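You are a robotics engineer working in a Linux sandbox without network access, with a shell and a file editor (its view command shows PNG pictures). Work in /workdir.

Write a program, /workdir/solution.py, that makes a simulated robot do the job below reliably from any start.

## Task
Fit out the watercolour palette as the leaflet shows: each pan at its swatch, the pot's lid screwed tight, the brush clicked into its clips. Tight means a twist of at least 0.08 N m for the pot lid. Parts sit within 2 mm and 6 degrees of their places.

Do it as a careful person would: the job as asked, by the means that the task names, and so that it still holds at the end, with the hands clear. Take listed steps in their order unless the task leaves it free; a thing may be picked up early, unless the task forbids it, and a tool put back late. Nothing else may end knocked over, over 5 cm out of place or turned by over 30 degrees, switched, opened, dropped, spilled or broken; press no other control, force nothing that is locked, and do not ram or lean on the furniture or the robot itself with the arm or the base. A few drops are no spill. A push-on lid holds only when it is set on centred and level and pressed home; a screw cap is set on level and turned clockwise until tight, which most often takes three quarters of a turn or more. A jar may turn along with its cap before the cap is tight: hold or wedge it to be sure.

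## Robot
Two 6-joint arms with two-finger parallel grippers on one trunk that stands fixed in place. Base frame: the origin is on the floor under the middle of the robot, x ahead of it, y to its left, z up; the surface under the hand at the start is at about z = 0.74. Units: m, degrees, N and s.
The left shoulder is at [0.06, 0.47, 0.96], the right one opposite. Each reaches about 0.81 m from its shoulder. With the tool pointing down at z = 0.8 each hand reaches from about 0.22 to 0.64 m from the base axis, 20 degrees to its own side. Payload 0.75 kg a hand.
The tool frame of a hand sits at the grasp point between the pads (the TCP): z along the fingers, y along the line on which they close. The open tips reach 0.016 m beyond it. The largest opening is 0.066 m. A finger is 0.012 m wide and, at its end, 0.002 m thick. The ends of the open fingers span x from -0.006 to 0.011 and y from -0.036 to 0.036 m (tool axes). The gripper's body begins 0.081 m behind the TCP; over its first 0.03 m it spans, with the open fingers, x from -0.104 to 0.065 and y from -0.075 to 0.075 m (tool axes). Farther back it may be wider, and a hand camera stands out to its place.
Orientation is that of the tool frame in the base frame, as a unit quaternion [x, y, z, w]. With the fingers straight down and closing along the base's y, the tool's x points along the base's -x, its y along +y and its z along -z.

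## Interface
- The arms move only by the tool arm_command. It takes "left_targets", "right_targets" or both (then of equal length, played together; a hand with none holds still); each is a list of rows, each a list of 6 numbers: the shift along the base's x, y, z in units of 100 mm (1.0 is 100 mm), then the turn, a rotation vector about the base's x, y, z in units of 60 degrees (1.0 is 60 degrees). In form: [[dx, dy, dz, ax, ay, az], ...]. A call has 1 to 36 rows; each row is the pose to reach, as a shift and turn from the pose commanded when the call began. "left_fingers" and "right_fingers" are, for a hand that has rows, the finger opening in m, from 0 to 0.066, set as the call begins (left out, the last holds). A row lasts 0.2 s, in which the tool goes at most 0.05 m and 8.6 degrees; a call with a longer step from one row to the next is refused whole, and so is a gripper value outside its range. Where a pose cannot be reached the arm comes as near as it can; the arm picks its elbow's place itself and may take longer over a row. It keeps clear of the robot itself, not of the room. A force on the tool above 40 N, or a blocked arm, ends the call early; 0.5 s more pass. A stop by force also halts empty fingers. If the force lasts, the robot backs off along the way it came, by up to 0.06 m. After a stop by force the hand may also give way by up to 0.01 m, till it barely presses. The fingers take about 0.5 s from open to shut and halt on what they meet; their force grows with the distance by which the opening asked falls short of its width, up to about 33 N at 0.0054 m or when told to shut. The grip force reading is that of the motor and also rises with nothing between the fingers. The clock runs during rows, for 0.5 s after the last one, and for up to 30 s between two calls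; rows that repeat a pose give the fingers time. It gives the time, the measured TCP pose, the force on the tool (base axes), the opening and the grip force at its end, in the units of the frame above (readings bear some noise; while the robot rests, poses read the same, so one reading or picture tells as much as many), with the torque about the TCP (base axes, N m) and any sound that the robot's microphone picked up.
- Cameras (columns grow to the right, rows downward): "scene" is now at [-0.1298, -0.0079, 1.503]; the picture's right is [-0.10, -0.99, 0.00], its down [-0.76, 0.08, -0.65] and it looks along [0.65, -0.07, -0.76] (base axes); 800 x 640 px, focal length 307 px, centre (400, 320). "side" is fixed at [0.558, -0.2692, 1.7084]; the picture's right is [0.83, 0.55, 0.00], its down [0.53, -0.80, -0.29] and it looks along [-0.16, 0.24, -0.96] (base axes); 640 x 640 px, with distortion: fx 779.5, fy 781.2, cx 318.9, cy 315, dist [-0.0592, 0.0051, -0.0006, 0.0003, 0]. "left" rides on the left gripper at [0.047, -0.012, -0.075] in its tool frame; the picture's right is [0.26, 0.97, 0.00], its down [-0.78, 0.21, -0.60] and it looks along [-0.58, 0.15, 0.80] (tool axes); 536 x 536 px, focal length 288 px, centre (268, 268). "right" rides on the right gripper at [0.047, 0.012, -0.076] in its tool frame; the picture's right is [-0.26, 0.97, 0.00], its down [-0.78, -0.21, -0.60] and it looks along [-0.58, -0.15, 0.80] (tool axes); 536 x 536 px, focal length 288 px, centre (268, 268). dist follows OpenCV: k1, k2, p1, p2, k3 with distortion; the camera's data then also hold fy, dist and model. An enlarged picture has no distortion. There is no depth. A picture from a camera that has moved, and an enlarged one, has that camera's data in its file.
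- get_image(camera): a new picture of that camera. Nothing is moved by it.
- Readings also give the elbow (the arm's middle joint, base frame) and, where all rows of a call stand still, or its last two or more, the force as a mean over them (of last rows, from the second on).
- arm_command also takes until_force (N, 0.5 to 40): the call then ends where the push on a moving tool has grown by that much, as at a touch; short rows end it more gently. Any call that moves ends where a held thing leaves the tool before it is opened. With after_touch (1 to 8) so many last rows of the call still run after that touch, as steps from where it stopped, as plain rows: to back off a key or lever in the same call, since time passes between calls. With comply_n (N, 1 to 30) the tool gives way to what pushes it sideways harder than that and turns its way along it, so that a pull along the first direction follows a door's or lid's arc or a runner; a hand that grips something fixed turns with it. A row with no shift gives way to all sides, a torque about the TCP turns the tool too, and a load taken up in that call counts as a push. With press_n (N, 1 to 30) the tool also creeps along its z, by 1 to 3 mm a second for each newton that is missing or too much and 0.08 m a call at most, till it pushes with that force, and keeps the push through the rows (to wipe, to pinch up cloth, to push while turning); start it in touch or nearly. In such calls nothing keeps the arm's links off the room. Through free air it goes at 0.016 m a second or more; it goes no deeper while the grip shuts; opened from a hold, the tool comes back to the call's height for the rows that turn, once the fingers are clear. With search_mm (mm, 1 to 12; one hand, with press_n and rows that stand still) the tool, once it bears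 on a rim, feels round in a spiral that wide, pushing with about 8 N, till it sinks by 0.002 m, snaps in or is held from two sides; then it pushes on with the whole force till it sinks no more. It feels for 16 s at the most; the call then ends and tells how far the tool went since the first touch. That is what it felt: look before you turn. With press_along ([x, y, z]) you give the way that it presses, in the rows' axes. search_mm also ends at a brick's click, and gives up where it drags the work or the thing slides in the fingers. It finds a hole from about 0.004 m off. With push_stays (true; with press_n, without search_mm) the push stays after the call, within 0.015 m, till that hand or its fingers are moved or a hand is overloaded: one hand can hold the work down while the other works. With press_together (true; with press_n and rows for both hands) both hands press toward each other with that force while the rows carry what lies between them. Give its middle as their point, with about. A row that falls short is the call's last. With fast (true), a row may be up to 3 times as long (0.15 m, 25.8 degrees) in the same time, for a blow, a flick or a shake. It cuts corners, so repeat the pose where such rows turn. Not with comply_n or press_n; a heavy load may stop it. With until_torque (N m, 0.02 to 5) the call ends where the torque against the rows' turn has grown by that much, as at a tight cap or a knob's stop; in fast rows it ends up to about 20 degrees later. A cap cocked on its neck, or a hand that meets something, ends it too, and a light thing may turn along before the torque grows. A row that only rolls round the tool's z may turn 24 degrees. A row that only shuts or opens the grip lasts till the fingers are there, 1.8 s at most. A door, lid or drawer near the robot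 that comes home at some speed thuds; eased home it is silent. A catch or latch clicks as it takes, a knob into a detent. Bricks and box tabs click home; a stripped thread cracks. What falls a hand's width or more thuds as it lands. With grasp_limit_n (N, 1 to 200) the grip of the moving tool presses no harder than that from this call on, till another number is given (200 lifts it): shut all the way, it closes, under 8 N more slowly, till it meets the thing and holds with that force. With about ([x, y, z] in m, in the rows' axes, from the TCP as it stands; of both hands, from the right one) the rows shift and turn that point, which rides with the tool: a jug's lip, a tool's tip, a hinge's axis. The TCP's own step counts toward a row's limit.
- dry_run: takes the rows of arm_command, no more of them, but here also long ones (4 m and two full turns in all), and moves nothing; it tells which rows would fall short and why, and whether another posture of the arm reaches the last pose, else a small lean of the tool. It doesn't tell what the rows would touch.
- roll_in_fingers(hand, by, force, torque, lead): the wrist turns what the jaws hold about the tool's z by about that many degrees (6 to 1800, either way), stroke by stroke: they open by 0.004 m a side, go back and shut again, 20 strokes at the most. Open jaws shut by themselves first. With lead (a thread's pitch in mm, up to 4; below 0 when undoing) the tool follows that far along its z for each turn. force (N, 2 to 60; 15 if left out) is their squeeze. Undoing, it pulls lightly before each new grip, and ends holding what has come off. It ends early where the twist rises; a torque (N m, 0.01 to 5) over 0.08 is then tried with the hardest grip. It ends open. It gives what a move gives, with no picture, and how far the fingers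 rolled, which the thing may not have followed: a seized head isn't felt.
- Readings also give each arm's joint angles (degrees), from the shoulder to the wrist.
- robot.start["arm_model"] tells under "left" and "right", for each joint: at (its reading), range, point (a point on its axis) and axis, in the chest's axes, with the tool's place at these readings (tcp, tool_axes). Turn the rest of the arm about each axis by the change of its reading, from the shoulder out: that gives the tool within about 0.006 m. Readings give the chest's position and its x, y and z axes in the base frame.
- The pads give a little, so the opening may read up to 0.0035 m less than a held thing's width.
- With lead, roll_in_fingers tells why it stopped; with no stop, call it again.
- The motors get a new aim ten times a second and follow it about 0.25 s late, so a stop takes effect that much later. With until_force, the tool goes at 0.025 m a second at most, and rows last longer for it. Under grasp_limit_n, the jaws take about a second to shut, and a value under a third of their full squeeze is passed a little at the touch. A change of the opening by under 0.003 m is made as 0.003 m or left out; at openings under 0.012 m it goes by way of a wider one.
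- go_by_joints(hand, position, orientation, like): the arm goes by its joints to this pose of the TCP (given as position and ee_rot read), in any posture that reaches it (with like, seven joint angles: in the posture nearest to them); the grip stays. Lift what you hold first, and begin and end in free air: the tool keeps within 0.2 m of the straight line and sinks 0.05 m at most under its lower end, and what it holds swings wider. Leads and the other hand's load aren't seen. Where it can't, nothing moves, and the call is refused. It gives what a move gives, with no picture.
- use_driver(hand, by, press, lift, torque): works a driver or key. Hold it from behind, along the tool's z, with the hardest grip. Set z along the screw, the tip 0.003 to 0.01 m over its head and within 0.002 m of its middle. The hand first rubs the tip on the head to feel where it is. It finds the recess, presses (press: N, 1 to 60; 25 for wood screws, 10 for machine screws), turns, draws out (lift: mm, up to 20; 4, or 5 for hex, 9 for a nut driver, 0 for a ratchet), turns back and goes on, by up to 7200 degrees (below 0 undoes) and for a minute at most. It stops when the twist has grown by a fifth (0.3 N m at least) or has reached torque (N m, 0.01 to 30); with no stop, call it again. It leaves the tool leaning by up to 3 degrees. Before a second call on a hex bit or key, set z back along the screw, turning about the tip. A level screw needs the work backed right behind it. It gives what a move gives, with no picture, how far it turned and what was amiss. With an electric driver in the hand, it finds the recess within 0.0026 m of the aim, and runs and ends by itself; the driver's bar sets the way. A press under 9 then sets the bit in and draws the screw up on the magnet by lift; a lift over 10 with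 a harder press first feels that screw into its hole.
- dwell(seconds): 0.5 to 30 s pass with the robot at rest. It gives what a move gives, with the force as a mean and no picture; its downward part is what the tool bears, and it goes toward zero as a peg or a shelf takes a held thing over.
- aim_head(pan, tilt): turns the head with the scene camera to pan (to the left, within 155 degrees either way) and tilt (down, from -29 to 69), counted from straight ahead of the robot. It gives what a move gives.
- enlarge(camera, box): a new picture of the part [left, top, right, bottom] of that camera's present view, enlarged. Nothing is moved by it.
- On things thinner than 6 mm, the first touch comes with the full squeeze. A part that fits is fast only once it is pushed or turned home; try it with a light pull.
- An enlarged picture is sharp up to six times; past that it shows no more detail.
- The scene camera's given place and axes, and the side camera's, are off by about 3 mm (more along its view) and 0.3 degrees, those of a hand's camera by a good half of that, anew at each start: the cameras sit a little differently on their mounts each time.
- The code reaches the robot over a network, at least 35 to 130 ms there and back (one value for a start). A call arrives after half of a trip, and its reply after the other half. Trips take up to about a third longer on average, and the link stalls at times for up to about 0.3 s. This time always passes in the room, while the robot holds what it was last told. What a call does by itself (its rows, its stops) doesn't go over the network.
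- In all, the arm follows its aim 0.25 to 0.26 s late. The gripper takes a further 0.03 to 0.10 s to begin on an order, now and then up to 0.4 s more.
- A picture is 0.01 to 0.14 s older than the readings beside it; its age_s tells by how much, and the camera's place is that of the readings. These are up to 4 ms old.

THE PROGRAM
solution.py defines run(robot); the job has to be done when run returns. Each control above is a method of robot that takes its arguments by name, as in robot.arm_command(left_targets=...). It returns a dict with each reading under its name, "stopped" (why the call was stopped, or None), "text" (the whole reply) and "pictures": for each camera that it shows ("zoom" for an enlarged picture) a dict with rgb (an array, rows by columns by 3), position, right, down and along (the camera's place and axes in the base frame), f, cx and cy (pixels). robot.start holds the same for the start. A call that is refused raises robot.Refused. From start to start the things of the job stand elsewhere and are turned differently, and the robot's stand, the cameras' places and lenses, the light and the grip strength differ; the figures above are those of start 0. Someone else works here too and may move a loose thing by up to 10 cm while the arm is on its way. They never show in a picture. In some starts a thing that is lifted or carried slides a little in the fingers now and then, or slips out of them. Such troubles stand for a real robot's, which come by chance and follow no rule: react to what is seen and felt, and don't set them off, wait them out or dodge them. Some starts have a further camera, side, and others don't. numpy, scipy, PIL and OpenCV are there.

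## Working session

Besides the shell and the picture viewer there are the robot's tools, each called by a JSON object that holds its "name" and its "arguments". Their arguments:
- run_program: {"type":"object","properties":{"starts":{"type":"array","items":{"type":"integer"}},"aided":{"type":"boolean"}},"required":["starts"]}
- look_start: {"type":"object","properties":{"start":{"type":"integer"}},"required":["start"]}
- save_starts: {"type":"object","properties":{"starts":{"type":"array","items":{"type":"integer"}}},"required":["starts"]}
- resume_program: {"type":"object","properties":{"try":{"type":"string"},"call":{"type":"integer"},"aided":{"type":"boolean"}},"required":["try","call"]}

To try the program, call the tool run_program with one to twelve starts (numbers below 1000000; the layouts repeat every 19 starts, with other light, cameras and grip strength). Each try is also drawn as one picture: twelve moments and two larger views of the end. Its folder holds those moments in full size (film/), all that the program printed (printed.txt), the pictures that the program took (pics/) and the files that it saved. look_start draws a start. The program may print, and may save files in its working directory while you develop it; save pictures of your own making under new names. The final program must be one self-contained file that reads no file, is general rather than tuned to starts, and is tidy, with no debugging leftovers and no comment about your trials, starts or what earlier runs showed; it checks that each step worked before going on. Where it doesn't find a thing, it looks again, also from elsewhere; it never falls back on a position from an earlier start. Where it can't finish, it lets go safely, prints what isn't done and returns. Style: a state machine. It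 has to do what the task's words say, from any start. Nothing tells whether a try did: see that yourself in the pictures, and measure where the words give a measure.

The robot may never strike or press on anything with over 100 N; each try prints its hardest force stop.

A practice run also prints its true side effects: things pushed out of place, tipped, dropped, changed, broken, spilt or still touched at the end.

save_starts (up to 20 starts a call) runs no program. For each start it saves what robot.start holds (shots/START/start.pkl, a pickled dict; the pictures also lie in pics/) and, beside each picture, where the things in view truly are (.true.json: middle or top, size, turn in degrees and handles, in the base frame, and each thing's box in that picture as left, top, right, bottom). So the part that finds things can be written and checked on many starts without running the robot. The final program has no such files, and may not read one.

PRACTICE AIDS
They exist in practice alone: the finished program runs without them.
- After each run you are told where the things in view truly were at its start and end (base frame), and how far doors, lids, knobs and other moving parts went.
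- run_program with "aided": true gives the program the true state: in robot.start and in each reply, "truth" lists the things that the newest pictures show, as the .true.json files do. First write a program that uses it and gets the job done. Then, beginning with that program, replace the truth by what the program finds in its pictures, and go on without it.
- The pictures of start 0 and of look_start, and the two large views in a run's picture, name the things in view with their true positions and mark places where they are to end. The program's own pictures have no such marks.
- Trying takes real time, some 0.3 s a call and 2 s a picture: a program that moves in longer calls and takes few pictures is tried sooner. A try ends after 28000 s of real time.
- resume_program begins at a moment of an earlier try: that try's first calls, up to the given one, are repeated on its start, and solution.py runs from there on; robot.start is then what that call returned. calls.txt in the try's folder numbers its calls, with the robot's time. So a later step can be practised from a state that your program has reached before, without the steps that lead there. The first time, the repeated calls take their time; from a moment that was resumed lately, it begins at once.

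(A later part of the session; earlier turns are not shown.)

```bash
cd /workdir && cat src/20_vision.py
```

```text
# ---------------------------------------------------------------- pictures

class Shot:
    """A picture, the pose of its camera, and a mask of what the robot or a part hides in it."""

    def __init__(self, picture, pose=None, camera="scene"):
        self.rgb, self.camera = picture["rgb"].astype(np.float32), camera
        self.focal = picture["f"]
        self.centre = np.array([picture["cx"], picture["cy"]])
        axes = np.stack([picture["right"], picture["down"], picture["along"]], 1)
        given = frame(Rotation.from_matrix(axes).as_matrix(), picture["position"])
        self.pose = given if pose is None else pose
        self.hidden = np.zeros(self.rgb.shape[:2], np.uint8)
        self.hidden[:3] = self.hidden[-3:] = self.hidden[:, :3] = self.hidden[:, -3:] = 1

    def taken_from(self, pose):
        other = copy.copy(self)
        other.pose = pose
        return other

    def project(self, points):
        local = (points - self.pose[:3, 3]) @ self.pose[:3, :3]
        return local[..., :2] / np.maximum(local[..., 2:], 1e-4) * self.focal + self.centre

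    def hide(self, points, margin=2):
        hull = cv2.convexHull(np.clip(self.project(points), -9000, 9000).astype(np.int32))
        cv2.fillConvexPoly(self.hidden, hull, 1)
        cv2.polylines(self.hidden, [hull], True, 1, 2 * margin + 1)

    def shows(self, pixels):
        height, width = self.hidden.shape
        columns = np.clip(pixels[..., 0], 0, width - 1).astype(int)
        rows = np.clip(pixels[..., 1], 0, height - 1).astype(int)
        return self.hidden[rows, columns] == 0

    def sample(self, pixels):
        pixels = np.clip(pixels - 0.5, -9, 9000).astype(np.float32)
        return cv2.remap(self.rgb, pixels[..., 0], pixels[..., 1], cv2.INTER_LINEAR,
                         borderMode=cv2.BORDER_REPLICATE)

    def colour(self, pose, points):
        """Median colour at these points of a thing, or None where too few of them show."""
        pixels = self.project(apply(pose, points))
        pixels = pixels[self.shows(pixels)]
        return np.median(self.sample(pixels[None])[0], 0) if len(pixels) > 0.2 * len(points) else None

    def from_above(self, pose, half, step):
        """The picture laid onto the xy plane of a pose: colours (rows are y) and where they show."""
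        x, y = np.meshgrid(*[np.arange(-round(h / step), round(h / step) + 1) * step for h in half])
        pixels = self.project(apply(pose, np.stack([x, y, 0 * x], -1)))
        return self.sample(pixels), self.shows(pixels)

    def edges_near(self, pixels, normals, signs, reach, tone):
        """Offsets along the normals to the strongest edge of the right sign, and which were found."""
        steps = np.arange(-reach - 2, reach + 2.01, 0.5)
        line = pixels[:, None] + normals[:, None] * steps[:, None]
        along = normals[:, None, ::-1] * [1, -1]
        profile = tone(sum(self.sample(line + along * k) for k in (-1, 0, 1)) / 3)
        slope = 2 * gaussian_filter1d(profile, 1.5, axis=1, order=1)
        strength = norm(slope, axis=2) * (slope.sum(2) * signs[:, None] >= 0)
        score = np.sqrt(strength) * np.exp(-0.5 * (steps / reach) ** 2) * self.shows(line)
        score[:, 1:-1] *= (strength[:, 1:-1] >= strength[:, 2:]) & (strength[:, 1:-1] >= strength[:, :-2])
        score[:, :4] = score[:, -4:] = 0
        best, index = score.argmax(1).clip(1, len(steps) - 2), np.arange(len(pixels))
        before, peak, after = (strength[index, best + k] for k in (-1, 0, 1))
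        fraction = np.clip(0.5 * (before - after) / np.minimum(before - 2 * peak + after, -1e-6), -1, 1)
        return steps[best] + 0.5 * fraction, (score[index, best] > 0) & (peak > 7)


class Fit:
    """The pose of a shape that best explains its edges in a picture, starting from a guess.

    info is what the picture alone tells about the pose; support is the share of the edge points in
    view that lie on an edge, and seen the share of all its edge points that are in view.
    """

    def __init__(self, shot, shape, guess, covariance, reaches=(6, 4, 2.5, 1.5), start=None):
        self.pose = guess if start is None else start
        self.info, self.support, self.seen = np.zeros((6, 6)), 0.0, 0.0
        prior, bloom = np.diag(np.r_[np.zeros(6), 1 / 0.3 ** 2]), 0.2
        prior[:6, :6] = inv(covariance)
        points, tangents, signs = shape.edges(apply(inv(self.pose), shot.pose[:3, 3]), reaches[0] > 8)
        for reach in reaches:
            pixels = shot.project(apply(self.pose, points))
            along = shot.project(apply(self.pose, points + tangents * 1e-4)) - pixels
            normals = along[:, ::-1] * [1, -1] / (norm(along, axis=1)[:, None] + 1e-12)
            visible = shot.shows(pixels)
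            self.seen = visible.mean()
            offsets, found = shot.edges_near(pixels, normals, signs, reach, shape.tone)
            found &= visible
            if found.sum() < 8:
                self.support = 0.0
                return
            local, normal, sign = points[found], normals[found], signs[found]
            target = pixels[found] + normal * offsets[found, None]
            moved = [shot.project(apply(self.pose @ twist(step), local)) for step in np.eye(6) * 1e-5]
            jacobian = np.stack([((m - pixels[found]) * normal).sum(1) / 1e-5 for m in moved] + [-sign], 1)
            noise = (0.2 * reach) ** 2 * max(1.0, found.sum() / 25)
            for _ in range(4):
                error = ((target - shot.project(apply(self.pose, local))) * normal).sum(1) + bloom * sign
                weighted = jacobian.T / (noise * (1 + (error / (0.25 * reach)) ** 2))
                off = np.r_[untwist(inv(guess) @ self.pose), bloom - 0.2]
                step = np.linalg.solve(weighted @ jacobian + prior, weighted @ error - prior @ off)
                self.pose, bloom = self.pose @ twist(step[:6]), bloom + step[6]
        info = weighted @ jacobian
        self.info = info[:6, :6] - np.outer(info[:6, 6], info[6, :6]) / (info[6, 6] + prior[6, 6])
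        self.support = (abs(error) < 0.8).sum() / visible.sum()

    @property
    def score(self):
        return self.support * np.sqrt(self.seen)


def best_fit(shot, shape, guess, covariance, starts, reaches=(8, 5, 3, 2, 1.5)):
    """The best of the fits from several starting poses; a near perfect one ends the search."""
    fits = []
    for start in starts:
        fits.append(Fit(shot, shape, guess, covariance, reaches, start))
        if fits[-1].support > 0.93:
            return fits[-1]
    return max(fits, key=lambda fit: fit.score)


def matches(shot, shape, centre, half, count):
    """Level poses in a box round a point at which the shape's top face matches edges in the picture."""
    step = 2 * MM if shape is PALETTE else MM
    image, shown = shot.from_above(shift(*centre), half, step)
    image = cv2.GaussianBlur(image, (0, 0), 0.7)
    dx, dy = (cv2.Sobel(image, -1, *order, scale=1 / 8) for order in ((1, 0), (0, 1)))
    weight = cv2.erode(shown.astype(np.uint8), np.ones((5, 5))) / ((dx ** 2 + dy ** 2).sum(2) + 8.0 ** 2)
    fields = (dx ** 2 - dy ** 2).sum(2) * weight, (2 * dx * dy).sum(2) * weight
    points, tangents, _ = shape.top.arrays()
    radius = norm(points[:, :2], axis=1).max()
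    size = int(radius / step) + 2
    yaws = np.arange(0, 2 * np.pi / shape.symmetry, 2 * step / radius) if shape.symmetry else np.zeros(1)
    best, best_yaw = np.full(shown.shape, -1.0), np.zeros(shown.shape)
    for yaw in yaws:
        cells = np.rint(apply(turn(Z, yaw), points)[:, :2] / step).astype(int) + size
        angles = 2 * (np.arctan2(tangents[:, 1], tangents[:, 0]) + yaw)
        score = 0
        for field, part in zip(fields, (np.cos(angles), np.sin(angles))):
            kernel = np.zeros((2 * size + 1,) * 2, np.float32)
            np.add.at(kernel, (cells[:, 1], cells[:, 0]), -part / len(points))
            score = score + cv2.filter2D(field, -1, kernel, borderType=cv2.BORDER_CONSTANT)
        best_yaw[score > best] = yaw
        best = np.maximum(best, score)
    peaks = np.argwhere(best == maximum_filter(best, 11))
    peaks = peaks[np.argsort(-best[tuple(peaks.T)])[:count]]
    middle = np.array(shown.shape) // 2
    return [flat(*(centre + np.r_[(peak - middle)[::-1] * step, 0]), best_yaw[tuple(peak)]) for peak in peaks]


def brush_matches(shot, centre, half):
    """Level poses at which the brush would cover a long red streak, one of their ends meeting."""
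    image, shown = shot.from_above(shift(*centre), half, MM)
    red, green, blue = cv2.GaussianBlur(image, (0, 0), 1).transpose(2, 0, 1)
    mask = (shown & (red - green > 0.22 * red + 5 + 2 * np.maximum(green - blue, 0))).astype(np.uint8)
    count, labels = cv2.connectedComponents(cv2.morphologyEx(mask, cv2.MORPH_CLOSE, np.ones((5, 5))))
    poses = []
    for label in 1 + np.flatnonzero(np.bincount(labels.ravel())[1:] > 150):
        cells = (np.argwhere(labels == label) - np.array(shown.shape) // 2)[:, ::-1] * MM + centre[:2]
        middle = cells.mean(0)
        length, width = np.linalg.svd(cells - middle, full_matrices=False)[2]
        if np.ptp(cells @ length) > 45 * MM and np.std(cells @ width) < 4 * MM:
            for way in (length, -length):
                along = (cells - middle) @ way
                for x in (along.max() - 52 * MM, along.min() + 80 * MM):
                    poses.append(flat(*(middle + x * way), centre[2], np.arctan2(way[1], way[0])))
    return poses


def brush_looks_right(shot, pose, face):
    """The handle is red and ends at the butt; the brass ferrule tells which way round it lies."""
    ends = [shot.colour(pose, points) for points in (BRUSH.ferrule, BRUSH.past_butt)]
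    ferrule, past_butt = (0.17 if end is None else (end[1] - end[2]) / (end[0] + 1) for end in ends)
    red = [colour is not None and BRUSH.tone(colour)[0] > 0.3 * colour[0] for colour in (face, *ends)]
    return red == [True, False, False] and ferrule > past_butt + 0.05


def looks_right(shot, shape, pose):
    """Whether a thing whose edges fit also has the shape's colours."""
    face = shot.colour(pose, shape.face)
    if face is None:
        return False
    if shape is BRUSH:
        return brush_looks_right(shot, pose, face)
    white = np.percentile(shot.rgb[::4, ::4].mean(2), 98)
    if shape is LID:
        return face.mean() < 0.7 * white and np.ptp(face) < 0.15 * white
    return shape is not DISH or face.min() > 0.5 * white


def search(shot, shape, centre, half, count):
    """Fits of the things of this shape that lie in a box round a point, the best first."""
    centre = np.asarray(centre)
    guesses = brush_matches(shot, centre, half) if shape is BRUSH else matches(shot, shape, centre, half, count)
    fits = [Fit(shot, shape, guess, spread(3, 1, 0.5, 4), (5, 3, 2, 1.5, 1.5)) for guess in guesses]
    kept = []
    for fit in sorted(fits, key=lambda fit: -fit.score):
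        alone = all(norm(fit.pose[:2, 3] - other.pose[:2, 3]) > 15 * MM for other in kept)
        if alone and fit.support > 0.68 and fit.seen > 0.4 and looks_right(shot, shape, fit.pose):
            kept.append(fit)
    return kept


def paint_misfit(colour, swatch):
    """How badly a paint matches a swatch, allowing for other light and some glare."""
    terms = np.vstack([np.c_[swatch, np.ones(3)], [30, 0], [0, 0.2]])
    wanted = np.r_[colour, 30, 0]
    return norm(terms @ np.linalg.lstsq(terms, wanted, rcond=None)[0] - wanted)
```

```bash
cd /workdir && cat src/30_arm.py
```

```text
# ---------------------------------------------------------------- the arms

DOWN = frame(np.diag([-1.0, 1, -1]))
WIDE_OPEN = 0.066
CAMERA_MOUNTS = {
    "left": frame(Rotation.from_quat([-0.249, -0.1915, 0.5789, 0.7525]).as_matrix(), (0.0473, -0.0126, -0.0755)),
    "right": frame(Rotation.from_quat([-0.1915, -0.249, 0.7525, 0.5789]).as_matrix(), (0.0473, 0.0126, -0.0755)),
}


class Trouble(Exception):
    """A step did not work."""


def about_y(angle):
    c, s = np.cos(angle), np.sin(angle)
    return np.array([[c, 0, s], [0, 1, 0], [-s, 0, c]])


def about_z(angle):
    c, s = np.cos(angle), np.sin(angle)
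    return np.array([[c, -s, 0], [s, c, 0], [0, 0, 1]])


def wrapped(angle):
    return (angle + np.pi) % (2 * np.pi) - np.pi


class Link:
    """The robot, its newest readings and what it has heard."""

    def __init__(self, robot):
        self.robot, self.now, self.sounds = robot, robot.start, ""

    def call(self, name, **arguments):
        reply = getattr(self.robot, name)(**arguments)
        if "left_position" in reply:
            self.now = reply
        self.sounds += f" {reply.get('heard') or ''}".rstrip()
        return reply

    def picture(self, camera, box=None):
        if box is None:
            return self.call("get_image", camera=camera)["pictures"][camera]
        return self.call("enlarge", camera=camera, box=[int(edge) for edge in box])["pictures"]["zoom"]


class Arm:
    """One arm with its hand camera. Poses are true ones: the readings, corrected by what it has seen.

    The joints sag and stick, so each is aimed past its goal by its sag and its play.
    """
    PLAY = np.array([0.11, 0.7, 0.32, 0.1, 0.2, 0.13]) * DEG
    STIFFNESS = np.array([70, 250, 370, 30, 80, 15])
    LOWEST = np.array([-120, -60, 19, -110, 15, -173]) * DEG
    HIGHEST = np.array([120, 69.5, 170, 110, 124, 173]) * DEG

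    def __init__(self, link, hand):
        self.link, self.hand = link, hand
        start = link.robot.start
        model = start["arm_model"][hand]
        points = np.array(model["point"] + [model["tcp"]]) + start["chest position"]
        self.shoulder = points[1]
        self.upper, self.fore, self.length = norm(np.diff(points[[1, 3, 5, 7]], axis=0), axis=1)
        self.crank = np.arccos((points[3, 2] - points[1, 2]) / self.upper) - model["at"][1] * DEG
        self.errors = np.zeros(9)
        self.doubt = np.diag(np.r_[np.array([1.3, 0.8, 0.9, 3.5, 3, 3.5]) * DEG, np.array([6, 4, 2]) * MM] ** 2)
        self.random = np.random.default_rng(0)
        self.mount, self.mount_known = CAMERA_MOUNTS[hand], False
        self.wish = self.joints
        self.aim = self.inverse(shift(*start[hand + "_position"]) @ shift(z=6 * MM) @ DOWN)
        self.bias, self.load = np.zeros(6), np.zeros(6)
        self.aim_known = True
        self.in_hand = None
        self.held = None
        self.find_mount(start["pictures"][hand])

    # kinematics

    def forward(self, q):
        base = about_z(q[0])
        forearm = base @ about_y(q[1] + q[2])
        tool = forearm @ about_z(q[3]) @ about_y(q[4]) @ about_z(q[5])
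        elbow = self.shoulder + self.upper * (base @ about_y(q[1] + self.crank))[:, 2]
        return frame(tool, elbow + self.fore * forearm[:, 2] + self.length * tool[:, 2])

    def inverse(self, pose):
        wrist = pose[:3, 3] - self.length * pose[:3, 2] - self.shoulder
        a, b, d = self.upper, self.fore, norm(wrist)
        azimuth, polar = np.arctan2(wrist[1], wrist[0]), np.arccos(wrist[2] / d)
        upper = polar - np.arccos(min(1, (a * a + d * d - b * b) / (2 * a * d)))
        fore = polar + np.arccos(min(1, (b * b + d * d - a * a) / (2 * b * d)))
        r = (about_z(azimuth) @ about_y(fore)).T @ pose[:3, :3]
        return np.array([azimuth, upper - self.crank, fore - upper + self.crank, np.arctan2(r[1, 2], r[0, 2]),
                         np.arccos(np.clip(r[2, 2], -1, 1)), np.arctan2(r[2, 1], -r[2, 0])])

    def true_pose(self, q, errors):
        return shift(*errors[6:]) @ self.forward(q + errors[:6])

    def solve(self, pose):
        """The joint readings at which the tool truly has this pose."""
        return wrapped(self.inverse(shift(*-self.errors[6:]) @ pose) - self.errors[:6])

    def nearest(self, pose):
        """Joint readings within the limits; a pose that is too far is drawn in at its own height."""
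        for _ in range(100):
            q = self.solve(pose)
            if q[1] <= self.HIGHEST[1] and q[2] >= self.LOWEST[2]:
                break
            pose = shift(*0.002 * (self.shoulder - pose[:3, 3])[:2]) @ pose
        return np.clip(q, self.LOWEST, self.HIGHEST)

    def strain(self, pose):
        """0 for an easy pose, growing towards the joints' limits; infinite with too little to spare."""
        q = self.solve(pose)
        spare = np.minimum(q - self.LOWEST, self.HIGHEST - q)
        return np.inf if spare.min() < 3 * DEG else (np.maximum(0, 1.5 - spare / (10 * DEG)) ** 2).sum()

    def sag(self, q):
        upper, fore = np.sin(q[1] + self.crank), np.sin(q[1] + q[2])
        tool = self.forward(q)[:2, 2] @ [np.cos(q[0]), np.sin(q[0])]
        return self.bias + np.array([0, -1.14 * upper - 0.32 * fore + 0.16 * tool, -0.26 * fore - 0.51 * tool,
                                     0, -0.28 * tool, 0]) * DEG

    def give(self, q, push):
        """How far the joints give way when the tool pushes downwards with this force."""
        drop = [self.forward(q)[2, 3] - self.forward(q + step)[2, 3] for step in np.eye(6) * 1e-5]
        return push * np.array(drop) / 1e-5 / self.STIFFNESS

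    # readings

    @property
    def joints(self):
        now = self.link.now
        return self.inverse(frame(Rotation.from_quat(now[self.hand + "_ee_rot"]).as_matrix(),
                                  now[self.hand + "_position"]))

    @property
    def pose(self):
        return self.true_pose(self.joints, self.errors)

    @property
    def gap(self):
        return self.link.now[self.hand + "_finger_gap"]

    @property
    def force(self):
        return self.link.now[self.hand + "_wrist_force"][2]

    @property
    def torque(self):
        return self.link.now[self.hand + "_ft_torque"][2]

    # seeing

    def find_mount(self, picture):
        """Where the camera sits, from the open fingertips in its picture."""
        shot = Shot(picture, CAMERA_MOUNTS[self.hand])
        starts = [shift(x, y) for x, y in itertools.product((0, -2.5 * MM, 2.5 * MM), repeat=2)]
        fit = best_fit(shot, Fingers, np.eye(4), spread(1.5, 1.5, 0.12, 0.12), starts)
        if fit.support > 0.8:
            self.mount, self.mount_known = inv(fit.pose) @ shot.pose, True

    def shoot(self):
        picture = self.link.picture(self.hand)
        if not self.mount_known and self.gap > WIDE_OPEN - MM:
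            self.find_mount(picture)
        shot = Shot(picture, self.pose @ self.mount, self.hand)
        for side in (-1, 1):
            shot.hide(apply(self.pose, Fingers.finger(side, self.gap)))
        return shot

    def likely_cameras(self, count):
        """Poses that the camera may truly have, drawn from what is known of the joint offsets."""
        draws = self.random.multivariate_normal(self.errors, 1.5 * self.doubt, count)
        return [self.true_pose(self.joints, errors) @ self.mount for errors in (self.errors, *draws)]

    def learn(self, fit, known, covariance):
        """Refine the joint offsets by a thing just seen, whose pose is known so well; gives its pose anew."""
        q, relative = self.joints, inv(self.pose) @ fit.pose

        def misfit(errors):
            return untwist(inv(known) @ self.true_pose(q, errors) @ relative)

        noise = inv(fit.info + np.eye(6)) + covariance + spread(0.8, 0.8, 0.2, 0.15)
        slope = np.stack([(misfit(self.errors + step) - misfit(self.errors)) / 1e-5 for step in np.eye(9) * 1e-5], 1)
        gain = self.doubt @ slope.T @ inv(slope @ self.doubt @ slope.T + noise)
        self.errors = self.errors - gain @ misfit(self.errors)
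        self.doubt = self.doubt - gain @ slope @ self.doubt
        self.doubt += np.diag(np.r_[np.full(6, 0.03 * DEG), np.full(3, 0.2 * MM)] ** 2)
        return self.pose @ relative

    # moving

    def sweep(self, start, end, step=0.03):
        """Poses between two, the wrist going straight while the hand turns the way that its roll allows."""
        change = self.solve(end) - self.solve(start)
        yaw = np.arctan2(end[1, 1], end[0, 1]) - np.arctan2(start[1, 1], start[0, 1])
        yaw = change[0] - change[5] + wrapped(yaw - change[0] + change[5])
        rest = rotvec(about_z(-yaw) @ end[:3, :3] @ start[:3, :3].T)
        first, last = (pose[:3, 3] - self.length * pose[:3, 2] * [1, 1, 0] for pose in (start, end))
        count = int(max(norm(last - first), np.hypot(yaw, norm(rest)) * 0.26) / step) + 1
        poses = []
        for share in np.arange(1, count + 1) / count:
            tool = about_z(share * yaw) @ rot(share * rest) @ start[:3, :3]
            poses.append(frame(tool, first + share * (last - first) + self.length * tool[:, 2] * [1, 1, 0]))
        return poses

    def follow(self, poses, pressing=False, push=0.0):
        """Go through these poses. While pressing, go on from the last goal instead of from the reading."""
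        wish = self.wish if pressing else self.joints
        slack = self.aim - wish - self.sag(wish) - self.load
        self.load = self.give(wish, push)
        aims = []
        for goal in map(self.nearest, poses):
            band = self.PLAY + np.maximum(0, abs(slack) - self.PLAY) * np.exp(-abs(goal - wish) / (3 * DEG))
            slack = np.clip(slack + 12 * (goal - wish), np.where(slack < 0, -band, -self.PLAY),
                            np.where(slack > 0, band, self.PLAY))
            if push:
                slack = self.PLAY * [0, 1, 0, 0, 0, 0]
            aims.append(goal + self.sag(goal) + slack + self.load)
            wish = goal
        self.wish = wish
        aims.append(aims[-1])
        while aims:
            rows, reached = self.rows_towards(aims)
            self.command(rows)
            self.aim = reached
        if not pressing:
            self.bias += 0.25 * np.clip(wish - self.joints, -0.5 * DEG, 0.5 * DEG)

    def rows_towards(self, aims):
        """Takes as many aims off the list as fit into one call; gives their rows and the last of them."""
        origin, reached, rows = self.forward(self.aim), self.aim, [np.zeros(6)]
        while aims and len(rows) <= 36 and norm(rows[-1][3:]) < 2.5:
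            pose = self.forward(aims[0])
            row = np.r_[(pose[:3, 3] - origin[:3, 3]) * 10, rotvec(pose @ inv(origin)) / (60 * DEG)]
            if norm((row - rows[-1])[:3]) > 0.49 or norm((row - rows[-1])[3:]) > 0.141:
                aims.insert(0, (reached + aims[0]) / 2)
            else:
                rows.append(row)
                reached = aims.pop(0)
        return rows[1:], reached

    def command(self, rows, fingers=None, **options):
        options[self.hand + "_targets"] = np.asarray(rows, float).tolist()
        if fingers is not None:
            options[self.hand + "_fingers"] = float(np.clip(fingers, 0, WIDE_OPEN))
        reply = self.link.call("arm_command", **options)
        if reply["stopped"] or "out of reach" in reply["text"]:
            self.wish, self.load, self.aim_known = self.joints, np.zeros(6), False
            self.aim = self.wish + self.sag(self.wish)
            raise Trouble(f"the {self.hand} hand was stopped: {reply['stopped'] or 'out of reach'}")

    def renew_aim(self):
        """A stop leaves the commanded pose unknown; a move by the joints sets it outright."""
        pose = self.forward(self.aim)
        self.link.call("go_by_joints", hand=self.hand, position=pose[:3, 3].tolist(),
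                       orientation=Rotation.from_matrix(pose[:3, :3]).as_quat().tolist())
        self.aim_known = True

    def go(self, *goals, pressing=False, push=0.0):
        """Go through these poses on straight ways."""
        poses = [self.true_pose(self.wish, self.errors) if pressing else self.pose]
        for goal in goals:
            poses += self.sweep(poses[-1], goal)
        self.follow(poses[1:], pressing, push)

    def settle(self, goal, sideways, height, tries=5):
        """Go to a pose nearby, and correct until the tool is this close to it or bears on something."""
        for _ in range(tries):
            off, turned = self.pose[:3, 3] - goal[:3, 3], rotvec(self.pose @ inv(goal))
            close = norm(off[:2]) < sideways and abs(off[2]) < height and norm(turned) < 0.8 * DEG
            if close or off[2] > 0 and self.force > 14:
                return
            self.go(goal)

    def tipped(self, goal, corner, tilt, offset):
        """The tool's pose that has the held part tilted about a corner, and shifted, from where goal has it."""
        return goal @ self.in_hand @ frame(rot(tilt), corner + offset) @ shift(*-corner) @ inv(self.in_hand)

    def at_own_height(self, goal):
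        return shift(z=self.pose[2, 3] - goal[2, 3]) @ goal

    def feel_down(self, goal):
        """Sink towards a pose in small steps until the tool is there or bears on something."""
        bias = self.bias.copy()
        for _ in range(10 + int((self.pose - goal)[2, 3] / (2 * MM))):
            height = self.pose[2, 3]
            self.go(shift(z=-2 * MM) @ self.at_own_height(goal))
            lag = (self.aim - self.joints - self.sag(self.joints))[1]
            bears = height - self.pose[2, 3] < 0.6 * MM and (lag > 1.3 * DEG or self.force > 9)
            if bears or self.pose[2, 3] < goal[2, 3]:
                break
        self.bias, self.wish = bias, self.joints

    def ease_off(self):
        if self.load.any():
            self.go(self.pose)

    def set_fingers(self, opening, **options):
        self.command([np.zeros(6)], opening, **options)
```

```bash
cd /workdir && cat src/40_bench.py src/50_plan.py
```

```text
# ---------------------------------------------------------------- the bench

BASE_PLATE = prism(box(100, 600, 80), 740, 835)


class Part:
    """A part, with its seat in the palette's frame, and its pose while it lies loose and is known."""

    def __init__(self, name, shape, x, y, z, swatch=None):
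        self.name, self.shape, self.swatch = name, shape, swatch
        self.seat = shift(x * MM, y * MM, z * MM)
        self.pose = None
        self.tried = self.placed = False


class Bench:
    """What is known of the table: the palette, the parts, and the height of all that is in the way."""
    MIDDLE, HALF = np.array([0.44, -0.04]), np.array([0.30, 0.52])

    def __init__(self):
        self.pans = [Part(f"pan {k + 1}", PAN, x, -2, 7.7, k) for k, x in enumerate(PALETTE.columns)]
        self.pot, self.lid = Part("pot", POT, 75, -58, 33.2), Part("lid", LID, 75, -58, 38)
        self.brush = Part("brush", BRUSH, 0, -96, 2.8)
        self.parts = self.pans + [Part("mixing dish", DISH, -50, -54, 10.2), self.pot, self.lid, self.brush]
        self.palette = None
        self.swatches = {}
        self.clutter = self.heights = None

    def seat(self, part):
        return self.palette @ part.seat

    def where(self, part):
        return self.seat(part) if part.placed else part.pose

    def off_seat(self, part, pose):
        """How far a pose is from the part's seat, sideways and upwards."""
        off = apply(inv(self.seat(part)), pose[:3, 3])
        return norm(off[:2]), off[2]

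    def on_palette(self, pose):
        return (abs(apply(inv(self.palette), pose[:3, 3])[:2]) < [0.115, 0.105]).all()

    def on_neck(self, lid_pose, highest=5.5 * MM):
        sideways, height = self.off_seat(self.lid, lid_pose)
        return self.pot.placed and sideways < 6 * MM and height < highest

    def hide_placed(self, shot, but=()):
        """Mask the placed parts, except these and what they cover."""
        for part in self.parts:
            if part.placed and part not in but and not (part is self.pot and self.lid in but):
                shot.hide(apply(self.seat(part), part.shape.body))

    # colours

    def note_swatches(self, shot, palette):
        """Keep the swatches' colours as this camera shows them."""
        colours = self.swatches.setdefault(shot.camera, list(self.swatches.get("scene", [None] * 8)))
        for k, points in enumerate(PALETTE.swatches):
            colour = shot.colour(palette, points)
            colours[k] = colours[k] if colour is None else colour

    def misfits(self, shot, pose, points=PAN.face):
        """How much worse than its best match a paint matches each swatch."""
        colour = shot.colour(pose, points)
        if colour is None:
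            return np.zeros(8)
        swatches = self.swatches.get(shot.camera, self.swatches["scene"])
        misfits = np.array([paint_misfit(colour, swatch) for swatch in swatches])
        return misfits - misfits.min()

    # finding things

    def lying(self, shot, shape, centre, half, count):
        """Fits of the things of this shape that lie on the table or on the palette, the best first."""
        fits = [fit for level in shape.levels for fit in search(shot, shape, (*centre, level), half, count)
                if not self.on_palette(fit.pose)]
        if (abs(self.palette[:2, 3] - centre) < np.add(half, 0.15)).all():
            level = shape.levels[-1] + PALETTE_TOP - TABLE
            fits += [fit for fit in search(shot, shape, (*self.palette[:2, 3], level), (0.15, 0.15), 3)
                     if self.on_palette(fit.pose) and fit.support > 0.8]
        return sorted(fits, key=lambda fit: -fit.score)

    def forget_gone(self, shot):
        """Forget the loose parts whose places the picture shows without them."""
        for part in self.parts:
            if not part.placed and part.pose is not None:
                fit = Fit(shot, part.shape, part.pose, spread(3, 1, 0.5, 2), (5, 3, 2, 1.5))
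                if fit.seen > 0.6 and fit.support < 0.65:
                    part.pose = None

    def at_seat(self, shot, part):
        """The part's pose if the picture shows it at its seat, else None."""
        fit = Fit(shot, part.shape, self.seat(part), spread(2, 1, 0.5, 2), (5, 3, 2, 1.5))
        there = fit.support > 0.62 and self.off_seat(part, fit.pose)[0] < 4 * MM
        painted = part.shape is not PAN or self.misfits(shot, fit.pose)[part.swatch] < 8
        return fit.pose if there and painted and looks_right(shot, part.shape, fit.pose) else None

    def register(self, shot, centre, half):
        """Find the missing parts that a picture shows at their seats or in a box round a point."""
        for part in self.parts:
            if self.where(part) is None and part.tried:
                part.pose = self.at_seat(shot, part)
        for part in self.parts:
            if self.where(part) is not None:
                shot.hide(apply(self.where(part), part.shape.body))
        pans = [pan for pan in self.pans if self.where(pan) is None]
        if pans:
            fits = self.lying(shot, PAN, centre, half, len(pans) + 6)
            misfits = np.array([self.misfits(shot, fit.pose) for fit in fits]).reshape(-1, 8)
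            misfits = misfits[:, [pan.swatch for pan in pans]]
            for row, column in zip(*linear_sum_assignment(np.minimum(misfits, 10))):
                if misfits[row, column] < 5:
                    pans[column].pose = fits[row].pose
        for part in self.parts[len(self.pans):]:
            fits = self.lying(shot, part.shape, centre, half, 4) if self.where(part) is None else []
            if fits:
                part.pose = fits[0].pose
                shot.hide(apply(part.pose, part.shape.body))

    # keeping clear

    def map_clutter(self, shot):
        """Take what is neither bare table nor a known thing for low clutter, or far back for the leaflet."""
        shot.hide(apply(self.palette, PALETTE.body), 4)
        for part in self.parts:
            if self.where(part) is not None:
                shot.hide(apply(self.where(part), part.shape.body), 4)
        odd = []
        for level in (PALETTE_TOP, TABLE):
            image, shown = shot.from_above(shift(*self.MIDDLE, level), self.HALF, MM)
            red, green, blue = cv2.GaussianBlur(image, (0, 0), 1.2).transpose(2, 0, 1)
            blueness = (blue - red) / (blue + red + 1)
            odd.append(shown * (np.median(blueness[shown]) - blueness))
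        paper = (odd[1] > 0.04) & (green > np.median(green[shown]))
        paper[:, :self.cells([0.57, 0])[1]] = False
        behind = np.cumsum(cv2.morphologyEx(paper.astype(np.uint8), cv2.MORPH_OPEN, np.ones((9, 5))), 1) > 0
        leaflet = behind * 0.012 + np.cumsum(behind, 1) * MM / np.tan(20 * DEG)
        self.clutter = (TABLE + np.maximum(leaflet, 0.015 * (np.minimum(*odd) > 0.08))).astype(np.float32)

    def cells(self, points):
        cells = np.rint((np.asarray(points)[..., :2] - self.MIDDLE + self.HALF) / MM).astype(int)
        cells = np.clip(cells, 0, np.rint(2 * self.HALF / MM).astype(int))
        return cells[..., 1], cells[..., 0]

    def map_heights(self, but=None):
        """Heights of all but one part: as they are, with a narrow margin, and with a wide one."""
        bodies = [BASE_PLATE + 12 * MM * Z, apply(self.palette, PALETTE.shelf), apply(self.palette, PALETTE.insert)]
        bodies += [apply(self.where(part), part.shape.body) for part in self.parts
                   if part is not but and self.where(part) is not None]
        heights = self.clutter.copy()
        for body in sorted(bodies, key=lambda body: body[:, 2].max()):
            hull = cv2.convexHull(np.stack(self.cells(body)[::-1], 1).astype(np.int32))
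            cv2.fillConvexPoly(heights, hull, float(body[:, 2].max()))
        self.heights = [heights, cv2.dilate(heights, np.ones((7, 7))), cv2.dilate(heights, np.ones((25, 25))) + 0.01]

    def overlap(self, points, margin):
        """By how many millimetres these points dip into the heights."""
        return max(0.0, (self.heights[margin][self.cells(points)] - points[:, 2]).max() / MM)

    def crowding(self, tool, gap):
        """0 where the hand has room, growing as it comes close to things or into them."""
        tips, rest = (apply(tool, points) for points in Fingers.hull(gap))
        return (3 * max(0, self.overlap(tips, 0) - 3) + 0.4 * max(0, self.overlap(tips, 1) - 3)
                + 3 * self.overlap(rest, 0) + 0.15 * self.overlap(rest, 2))


# ---------------------------------------------------------------- planning

HOVER = 0.035
TAKING_ROOM, LEAVING_ROOM = 0.009, 0.006


class Hold:
    """One way for an arm to hold a part. A positive lean brings the hand camera over the part.

    grip is the tool's pose in the part's frame.
    """

    def __init__(self, arm, shape, lean, crosswise):
        self.arm, self.shape, self.crosswise = arm, shape, crosswise
        tool = turn(Z, (shape.heading + 90 * crosswise) * DEG) @ DOWN @ turn(Y, lean * DEG)
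        lowest = apply(tool, Fingers.finger(1, 0))[:, 2].min()
        contact = apply(tool, [0 if shape is LID else Fingers.pad, 0, Fingers.tip - 3 * MM])
        self.grip = shift(shape.hold_x - contact[0], -contact[1], -shape.depth - lowest) @ tool
        self.width = shape.size[0 if crosswise else 1]
        self.cost = (lean / (30 if lean > 0 else 20)) ** 2

    def best_at(self, bench, pose, room=TAKING_ROOM):
        """The cost of using this hold on a part at that pose, and the variant of the pose that gives it."""
        costs = []
        for variant in self.shape.variants:
            tool = pose @ variant @ self.grip
            cost = self.arm.strain(tool) + self.arm.strain(shift(z=HOVER) @ tool) + tilt_of(variant) / (15 * DEG)
            costs.append(cost + bench.crowding(tool, self.width + room) if cost < np.inf else cost)
        return min(costs), self.shape.variants[np.argmin(costs)]


class Route:
    """Take the part, turned by one variant, and bring it to its seat, turned by another, or to a spot."""

    def __init__(self, cost, hold, taken, seated=None, spot=None):
        self.cost, self.hold, self.taken, self.seated, self.spot = cost, hold, taken, seated, spot


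class Planner:
    """The routes for one part. kept is the hold that an arm already has on it."""

    def __init__(self, bench, arms, part, kept):
        self.bench, self.shape = bench, part.shape
        bench.map_heights(but=part)
        holds = [Hold(arm, part.shape, lean, crosswise) for arm in arms for lean in part.shape.leans
                 for crosswise in range(1 + (part.shape is PAN))]
        if kept:
            self.takes = {kept: (0.0, None)}
        else:
            self.takes = {hold: hold.best_at(bench, levelled(part.pose)) for hold in holds}
        self.seats = {hold: hold.best_at(bench, bench.seat(part), LEAVING_ROOM)
                      for hold in holds + [kept] if hold and not hold.crosswise}

    def direct(self):
        return [Route(hold.cost + cost + self.seats[hold][0], hold, taken, self.seats[hold][1])
                for hold, (cost, taken) in self.takes.items() if hold in self.seats]

    def relayed(self):
        """Routes by way of a spot on the table, for where no one hold suits both ends."""
        firsts, seconds = (sorted(ends, key=lambda hold: hold.cost + ends[hold][0])[:3]
                           for ends in (self.takes, self.seats))
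        yaws = np.arange(0, 360 / self.shape.symmetry, 30) * DEG if self.shape.symmetry else [0]
        routes = []
        for spot, yaw in itertools.product(self.free_spots({firsts[0].arm, seconds[0].arm}), yaws):
            pose = spot @ turn(Z, yaw)
            onward = min(hold.cost + hold.best_at(self.bench, pose)[0] + self.seats[hold][0] for hold in seconds)
            for hold in firsts:
                cost, variant = hold.best_at(self.bench, pose)
                cost += 4 + min(onward, 1000) + hold.cost + self.takes[hold][0]
                routes.append(Route(cost, hold, self.takes[hold][1], spot=pose @ variant))
        return routes

    def free_spots(self, arms):
        """Some free places on the table that these arms reach easily."""
        def awkwardness(spot):
            reach = max(abs(norm(spot[:2, 3] - arm.shoulder[:2]) - 0.4) for arm in arms)
            return reach + 2 * max(0, 0.29 - spot[0, 3])

        radius = norm(self.shape.size[:2]) / 2 / MM
        footprint = np.vstack([prism(ring(r), 11, 11) for r in np.linspace(1, radius, 4)])
        spots = [shift(x, y, self.shape.levels[-1]) for x in np.arange(0.25, 0.56, 0.02)
                 for y in np.arange(-0.32, 0.33, 0.02) if not self.bench.overlap(footprint + [x, y, TABLE], 2)]
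        return sorted(spots, key=awkwardness)[:12]


def views(bench, arm, point, back):
    """Poses from which the arm's camera sees a point on the table, the easiest first.

    The farther back from the point the hand stands, the nearer to the fingers the point shows.
    """
    costs = []
    for heading, lean in itertools.product(range(0, 360, 30), (0, 15, -15, -30)):
        tool = flat(*point, heading * DEG) @ DOWN @ turn(Y, lean * DEG) @ shift(back, 0, -0.17)
        cost = arm.strain(tool) + (lean / 30) ** 2 + 30 * max(0, 0.2 - (tool @ arm.mount)[0, 3])
        if cost < np.inf:
            costs.append((cost + bench.crowding(tool, WIDE_OPEN), len(costs), tool))
    return [tool for _, _, tool in sorted(costs)]
```

```bash
cd /workdir && sed -n 1,290p src/60_job.py
```

```text
# ---------------------------------------------------------------- the job

STROKE, STEP, THREAD = 320 * DEG, 40 * DEG, 540 * DEG
TIGHT = 0.11
PATIENCE = 10


class State(enum.Enum):
    SURVEY = enum.auto()
    CALIBRATE = enum.auto()
    CHOOSE = enum.auto()
    SEARCH = enum.auto()
    PLAN = enum.auto()
    PICK = enum.auto()
    SET_DOWN = enum.auto()
    INSERT = enum.auto()
    PUT_ON = enum.auto()
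    TIGHTEN = enum.auto()
    LAY = enum.auto()
    CLIP = enum.auto()
    CHECK = enum.auto()
    INSPECT = enum.auto()
    RECOVER = enum.auto()
    FINISH = enum.auto()
    END = enum.auto()


class Job:
    """The state machine. Each state is the method of its name, and returns the next state."""

    def __init__(self, robot):
        self.link = Link(robot)
        self.arms = [Arm(self.link, hand) for hand in ("left", "right")]
        self.bench = Bench()
        self.uncalibrated = list(self.arms)
        self.part = self.route = None
        self.troubles = self.troubles_in_hand = self.relays = self.inspections = 0
        self.twists = []

    def run(self):
        state = State.SURVEY
        while state is not State.END:
            try:
                state = getattr(self, state.name.lower())()
            except (Trouble, self.link.robot.Refused) as trouble:
                print(f"{state.name.lower()}: {trouble}")
                self.troubles += 1
                if state is State.FINISH:
                    state = State.END
                else:
                    state = State.RECOVER if self.troubles < PATIENCE + 3 else State.FINISH
        undone = [part.name for part in self.bench.parts if not part.placed]
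        print("Not done: " + ", ".join(undone) if undone else "The palette is fitted out.")

    @property
    def holding(self):
        return any(arm.held for arm in self.arms)

    @property
    def snapped(self):
        return "snap" in self.link.sounds

    # moving about

    def travel(self, arm, goal):
        """Up, across and down, as low as the things in the way allow."""
        start = arm.pose
        points = np.vstack(Fingers.hull(round(arm.gap, 3)))
        if arm.held:
            points = np.vstack([points, apply(arm.in_hand, arm.held.shape.body)])
        for height in [*np.arange(min(start[2, 3], goal[2, 3]), 0.93, 0.008), 0.93]:
            first, last = (shift(z=max(0, height - pose[2, 3])) @ pose for pose in (start, goal))
            way = arm.sweep(first, last, 0.01)
            if self.bench.heights and not any(self.bench.overlap(apply(pose, points), 2) for pose in way):
                break
        arm.go(first, first, last, last, goal)

    def park(self, arm):
        rest = flat(0.28, 0.9 * arm.shoulder[1], 0.96, 0) @ DOWN
        if norm(arm.pose[:3, 3] - rest[:3, 3]) > 0.03:
            self.travel(arm, rest)
        if not arm.aim_known:
            arm.renew_aim()

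    def take_turn(self, arm):
        for other in self.arms:
            if other is not arm:
                self.park(other)

    def let_go(self, arm):
        arm.ease_off()
        arm.held.pose = arm.pose @ arm.in_hand
        arm.held = None
        arm.set_fingers(arm.gap + LEAVING_ROOM + MM)
        arm.go(shift(z=HOVER) @ arm.pose)

    # looking

    def head_shot(self):
        """The table as the head camera sees it, in two enlarged halves; finds the palette in it."""
        for arm in self.arms:
            self.park(arm)
        self.link.call("aim_head", pan=-4 + 6 * (self.troubles % 3 - 1) * (self.troubles > 1), tilt=55)
        whole = Shot(self.link.picture("scene"))
        pixels = whole.project(prism(box(240, 480, 460, -40), 740, 760))
        size = np.array(whole.hidden.shape[::-1])
        unit = int(np.ceil(min((np.ptp(pixels, axis=0) / [10, 4]).max(), size[0] // 10)))
        half = np.array([5, 2]) * unit
        left, top = np.clip((pixels.min(0) + pixels.max(0)) / 2 - half, 0, size - 2 * half)
        halves = [self.link.picture("scene", (x, top, x + 5 * unit, top + 4 * unit)) for x in (left, left + 5 * unit)]
        shot = Shot(dict(halves[0], rgb=np.hstack([half["rgb"] for half in halves])))
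        shot.hide(BASE_PLATE)
        fits = search(shot, PALETTE, (0.44, -0.06, PALETTE_TOP), (0.25, 0.4), 3)
        if not fits:
            raise Trouble("the palette is not in sight")
        self.bench.palette = flat(*fits[0].pose[:2, 3], PALETTE_TOP, yaw_of(fits[0].pose))
        return shot

    def find_palette(self, arm, shot):
        """The palette in a hand camera's picture, while the pose of that camera is still in doubt."""
        fits = []
        for camera in arm.likely_cameras(12):
            match = matches(shot.taken_from(camera), PALETTE, self.bench.palette[:3, 3], (0.22, 0.22), 1)[0]
            rough = Fit(shot, PALETTE, shot.pose @ inv(camera) @ match, spread(30, 20, 6, 6), (12, 9, 6, 4))
            fit = Fit(shot, PALETTE, rough.pose, spread(10, 10, 3, 3), (8, 5, 3, 2, 1.5))
            if fit.support > 0.8 and fit.seen > 0.2:
                fits.append(fit)
                if fit.support > 0.9:
                    break
        if not fits:
            raise Trouble(f"the {arm.hand} camera does not show the palette")
        return max(fits, key=lambda fit: fit.support)

    def see_seat(self, arm, shot):
        """The part's seat by a hand camera's picture of the palette, which also refines the calibration."""
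        bench = self.bench
        pans = bench.pans if self.part is bench.brush else []
        bench.hide_placed(shot, but=pans)
        model = FilledPalette([pan.seat for pan in pans]) if pans else PALETTE
        starts = [bench.palette @ shift(x * MM, y * MM) for x, y in [(0, 0), *ring(5, 6)]]
        fit = best_fit(shot, model, bench.palette, spread(5, 3, 1.5, 2), starts)
        if fit.support < (0.65 if pans else 0.7) or fit.seen < 0.03:
            raise Trouble("the palette is not where it was")
        bench.hide_placed(shot)
        note("swatch", *[f"{bench.misfits(shot, fit.pose, p)[k]:.0f}" for k, p in enumerate(PALETTE.swatches)], f"{fit.support:.2f} {fit.seen:.2f}", untwist(inv(bench.palette) @ fit.pose) * [1e3, 1e3, 1e3, 57, 57, 57])
        if sum(bench.misfits(shot, fit.pose, points)[k] > 8 for k, points in enumerate(PALETTE.swatches)) > 1:
            raise Trouble("the swatches are not where they were")
        seen = arm.learn(fit, bench.palette, spread(3, 0.1, 0.05, 1))
        bench.palette = flat(*seen[:2, 3], PALETTE_TOP, yaw_of(seen))
        return seen @ self.part.seat

    def see_part(self, arm):
        """Measure the loose part anew from close by."""
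        shot, part, shape, bench = arm.shoot(), self.part, self.part.shape, self.bench
        bench.hide_placed(shot, but=[part])
        starts = [shift(x * MM, y * MM) @ part.pose for x, y in [(0, 0), *ring(4, 6)]]
        fit = best_fit(shot, shape, part.pose, spread(5, 1.5, 0.7, 5 if shape.symmetry else 0.1), starts)
        fits = [fit] if fit.support > 0.7 and looks_right(shot, shape, fit.pose) else []
        if not fits or shape is BRUSH and fit.support < 0.93:
            fits += bench.lying(shot, shape, part.pose[:2, 3], (0.11, 0.11) if shape is BRUSH else (0.03, 0.03), 3)
        if not fits:
            part.pose = None
            raise Trouble(f"the {part.name} is not where it was")
        pose = max(fits, key=lambda fit: fit.score).pose
        if shape is PAN:
            misfits = bench.misfits(shot, pose)
            note("paint", part.swatch, misfits)
            likest = bench.pans[misfits.argmin()]
            if misfits[part.swatch] > 18 and not likest.placed:
                part.pose, likest.pose = likest.pose, pose
                raise Trouble(f"what was taken for {part.name} is {likest.name}")
        turned = wrapped(yaw_of(pose) - yaw_of(part.pose))
        period = 2 * np.pi / shape.symmetry if shape.symmetry else 1e-6
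        return pose @ turn(Z, -period * round(turned / period))

    def see_in_hand(self, arm):
        """Measure the held part against the fingers; gives the picture, with the part masked."""
        part, shot = arm.held, arm.shoot()
        if arm.gap < self.route.hold.width - 0.005:
            raise Trouble(f"the {part.name} has slipped out of the fingers")
        to_part = np.kron(np.eye(2), arm.in_hand[:3, :3].T)
        loose = 0.3 if part.shape is BRUSH else 1
        slip = np.diag(np.r_[np.array([2, 0.5, 1.5 * loose]) * MM, np.array([0.7, 3 * loose, 0.7]) * DEG] ** 2)
        guess, doubt = arm.pose @ arm.in_hand, to_part @ slip @ to_part.T
        starts = [arm.pose @ shift(x * MM, 0, z * MM) @ arm.in_hand for x, z in [(0, 0), *ring(3, 6)]]
        fit = best_fit(shot, part.shape, guess, doubt, starts)
        if fit.support < 0.75:
            starts = [arm.pose @ shift(x * MM, 0, z * MM) @ turn(Y, pitch * DEG) @ arm.in_hand
                      for x, z in [(0, 0), *ring(4, 6), *ring(8, 10)] for pitch in (0, -10, 10)]
            slid = best_fit(shot, part.shape, guess, 9 * doubt, starts)
            fit = slid if slid.score > fit.score + 0.1 else fit
        note("in hand", part.name, f"{fit.support:.2f} {fit.seen:.2f}", untwist(inv(arm.pose) @ fit.pose @ inv(arm.in_hand)) * [1e3, 1e3, 1e3, 57, 57, 57])
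        if fit.support < 0.5:
            raise Trouble(f"the {part.name} is not seen in the hand")
        arm.in_hand = inv(arm.pose) @ fit.pose
        shot.hide(apply(fit.pose, part.shape.body), 4)
        return shot

    def see_neck(self, arm):
        """The lid's seat by a picture of the held lid and the pot."""
        bench, shot = self.bench, self.see_in_hand(arm)
        guess = bench.seat(bench.pot)
        starts = [guess @ shift(x * MM, y * MM) for x, y in [(0, 0), *ring(3, 6)]]
        fit = best_fit(shot, POT, guess, spread(3, 0.7, 0.3, 0.1), starts)
        note("neck", f"{fit.support:.2f} {fit.seen:.2f}", untwist(inv(guess) @ fit.pose) * [1e3, 1e3, 1e3, 57, 57, 57])
        if fit.support < 0.7:
            raise Trouble("the pot is not where it was")
        bench.palette = shift(*(fit.pose - guess)[:2, 3]) @ bench.palette
        return bench.seat(bench.lid)

    def confirm_seat(self, arm):
        """Measure the part just let go against the palette, in one picture."""
        part, shot = self.part, arm.shoot()
        self.bench.hide_placed(shot, but=[part])
        doubt = spread(3, 4, 8, 4 if part.shape.symmetry else 0.1) if part.shape is not BRUSH else spread(3, 1, 1, 2)
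        starts = [part.pose] + [part.pose @ shift(x * MM, y * MM, 3 * MM) for x, y in ring(2, 4)]
        fit = best_fit(shot, part.shape, part.pose, doubt, starts)
        shot.hide(apply(fit.pose, part.shape.body), 4)
        relative = inv(arm.pose) @ fit.pose
        seat = self.see_seat(arm, shot)
        part.pose = arm.pose @ relative
        off = inv(seat) @ part.pose
        tilt = np.arcsin(abs(off[2, 0])) if part.shape is BRUSH else tilt_of(off)
        note("check", part.name, f"{fit.support:.2f}", off[:3, 3] / MM, f"{tilt / DEG:.1f}")
        sideways, height = part.shape.leeway
        if fit.support < 0.7 or norm(off[:2, 3]) > sideways or abs(off[2, 3]) > height or tilt > 3 * DEG:
            raise Trouble(f"the {part.name} does not sit in its place")

    # aiming

    def seating(self, arm, seat):
        """The tool's pose that has the held part on this seat."""
        return seat @ self.route.seated @ inv(arm.in_hand)

    def aim_at_seat(self, arm):
        return self.seating(arm, self.see_seat(arm, self.see_in_hand(arm)))

    def go_over_seat(self, arm):
        self.travel(arm, shift(z=0.02) @ self.seating(arm, self.bench.seat(self.part)))

    def lower_brush(self, arm):
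        """Lower the held brush until it touches; tells whether that was at its seat."""
        arm.go(shift(z=9 * MM) @ self.aim_at_seat(arm))
        goal = self.aim_at_seat(arm)
        arm.settle(shift(z=7 * MM) @ goal, MM, 2 * MM)
        arm.feel_down(shift(z=-4 * MM) @ goal)
        note("touch", untwist(inv(goal @ arm.in_hand) @ arm.pose @ arm.in_hand) * [1e3, 1e3, 1e3, 57, 57, 57], arm.force, self.link.sounds)
        return self.snapped or norm((arm.pose - goal)[:2, 3]) < 1.5 * MM

    def towards_shoulder(self, arm):
        """The level direction to the arm's shoulder, in the frame of the part on its seat."""
        way = apply(inv(self.bench.seat(self.part) @ self.route.seated), arm.shoulder) * [1, 1, 0]
        return way / norm(way)

    def wound_back(self, arm, tool):
        """The turn of the lid under this tool pose that leaves the wrist a whole stroke."""
        return turn(Z, arm.solve(tool)[5] + STROKE / 2)

    # states

    def survey(self):
        """Find the palette, the loose parts and what else stands about."""
        bench, shot = self.bench, self.head_shot()
        bench.note_swatches(shot, bench.palette)
        bench.forget_gone(shot)
        if not self.holding:
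            bench.register(shot, bench.MIDDLE, (0.26, 0.48))
            bench.map_clutter(shot)
        bench.map_heights()
        return State.CALIBRATE if self.uncalibrated else State.CHOOSE

    def calibrate(self):
        """Look at the palette from two sides, to learn how far an arm's joints are from their readings."""
        bench, arm = self.bench, self.uncalibrated[0]
        self.take_turn(arm)
        poses = views(bench, arm, bench.palette[:3, 3], 0.05)
        poses[1:] = [pose for pose in poses if pose[:2, 1] @ poses[0][:2, 1] < 0.2][:1]
        for pose in poses:
            self.travel(arm, pose)
            shot = arm.shoot()
            fit = self.find_palette(arm, shot)
            note("calibrate", arm.hand, f"{fit.support:.2f} {fit.seen:.2f}", untwist(inv(bench.palette) @ fit.pose) * [1e3, 1e3, 1e3, 57, 57, 57])
            bench.note_swatches(shot, fit.pose)
            arm.learn(fit, bench.palette, spread(0.3, 0.1, 0.05, 0.1))
        self.uncalibrated.pop(0)
        return State.CALIBRATE if self.uncalibrated else State.CHOOSE

    def choose(self):
        self.bench.brush.placed = self.snapped
        waiting = [part for part in self.bench.parts if not part.placed]
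```

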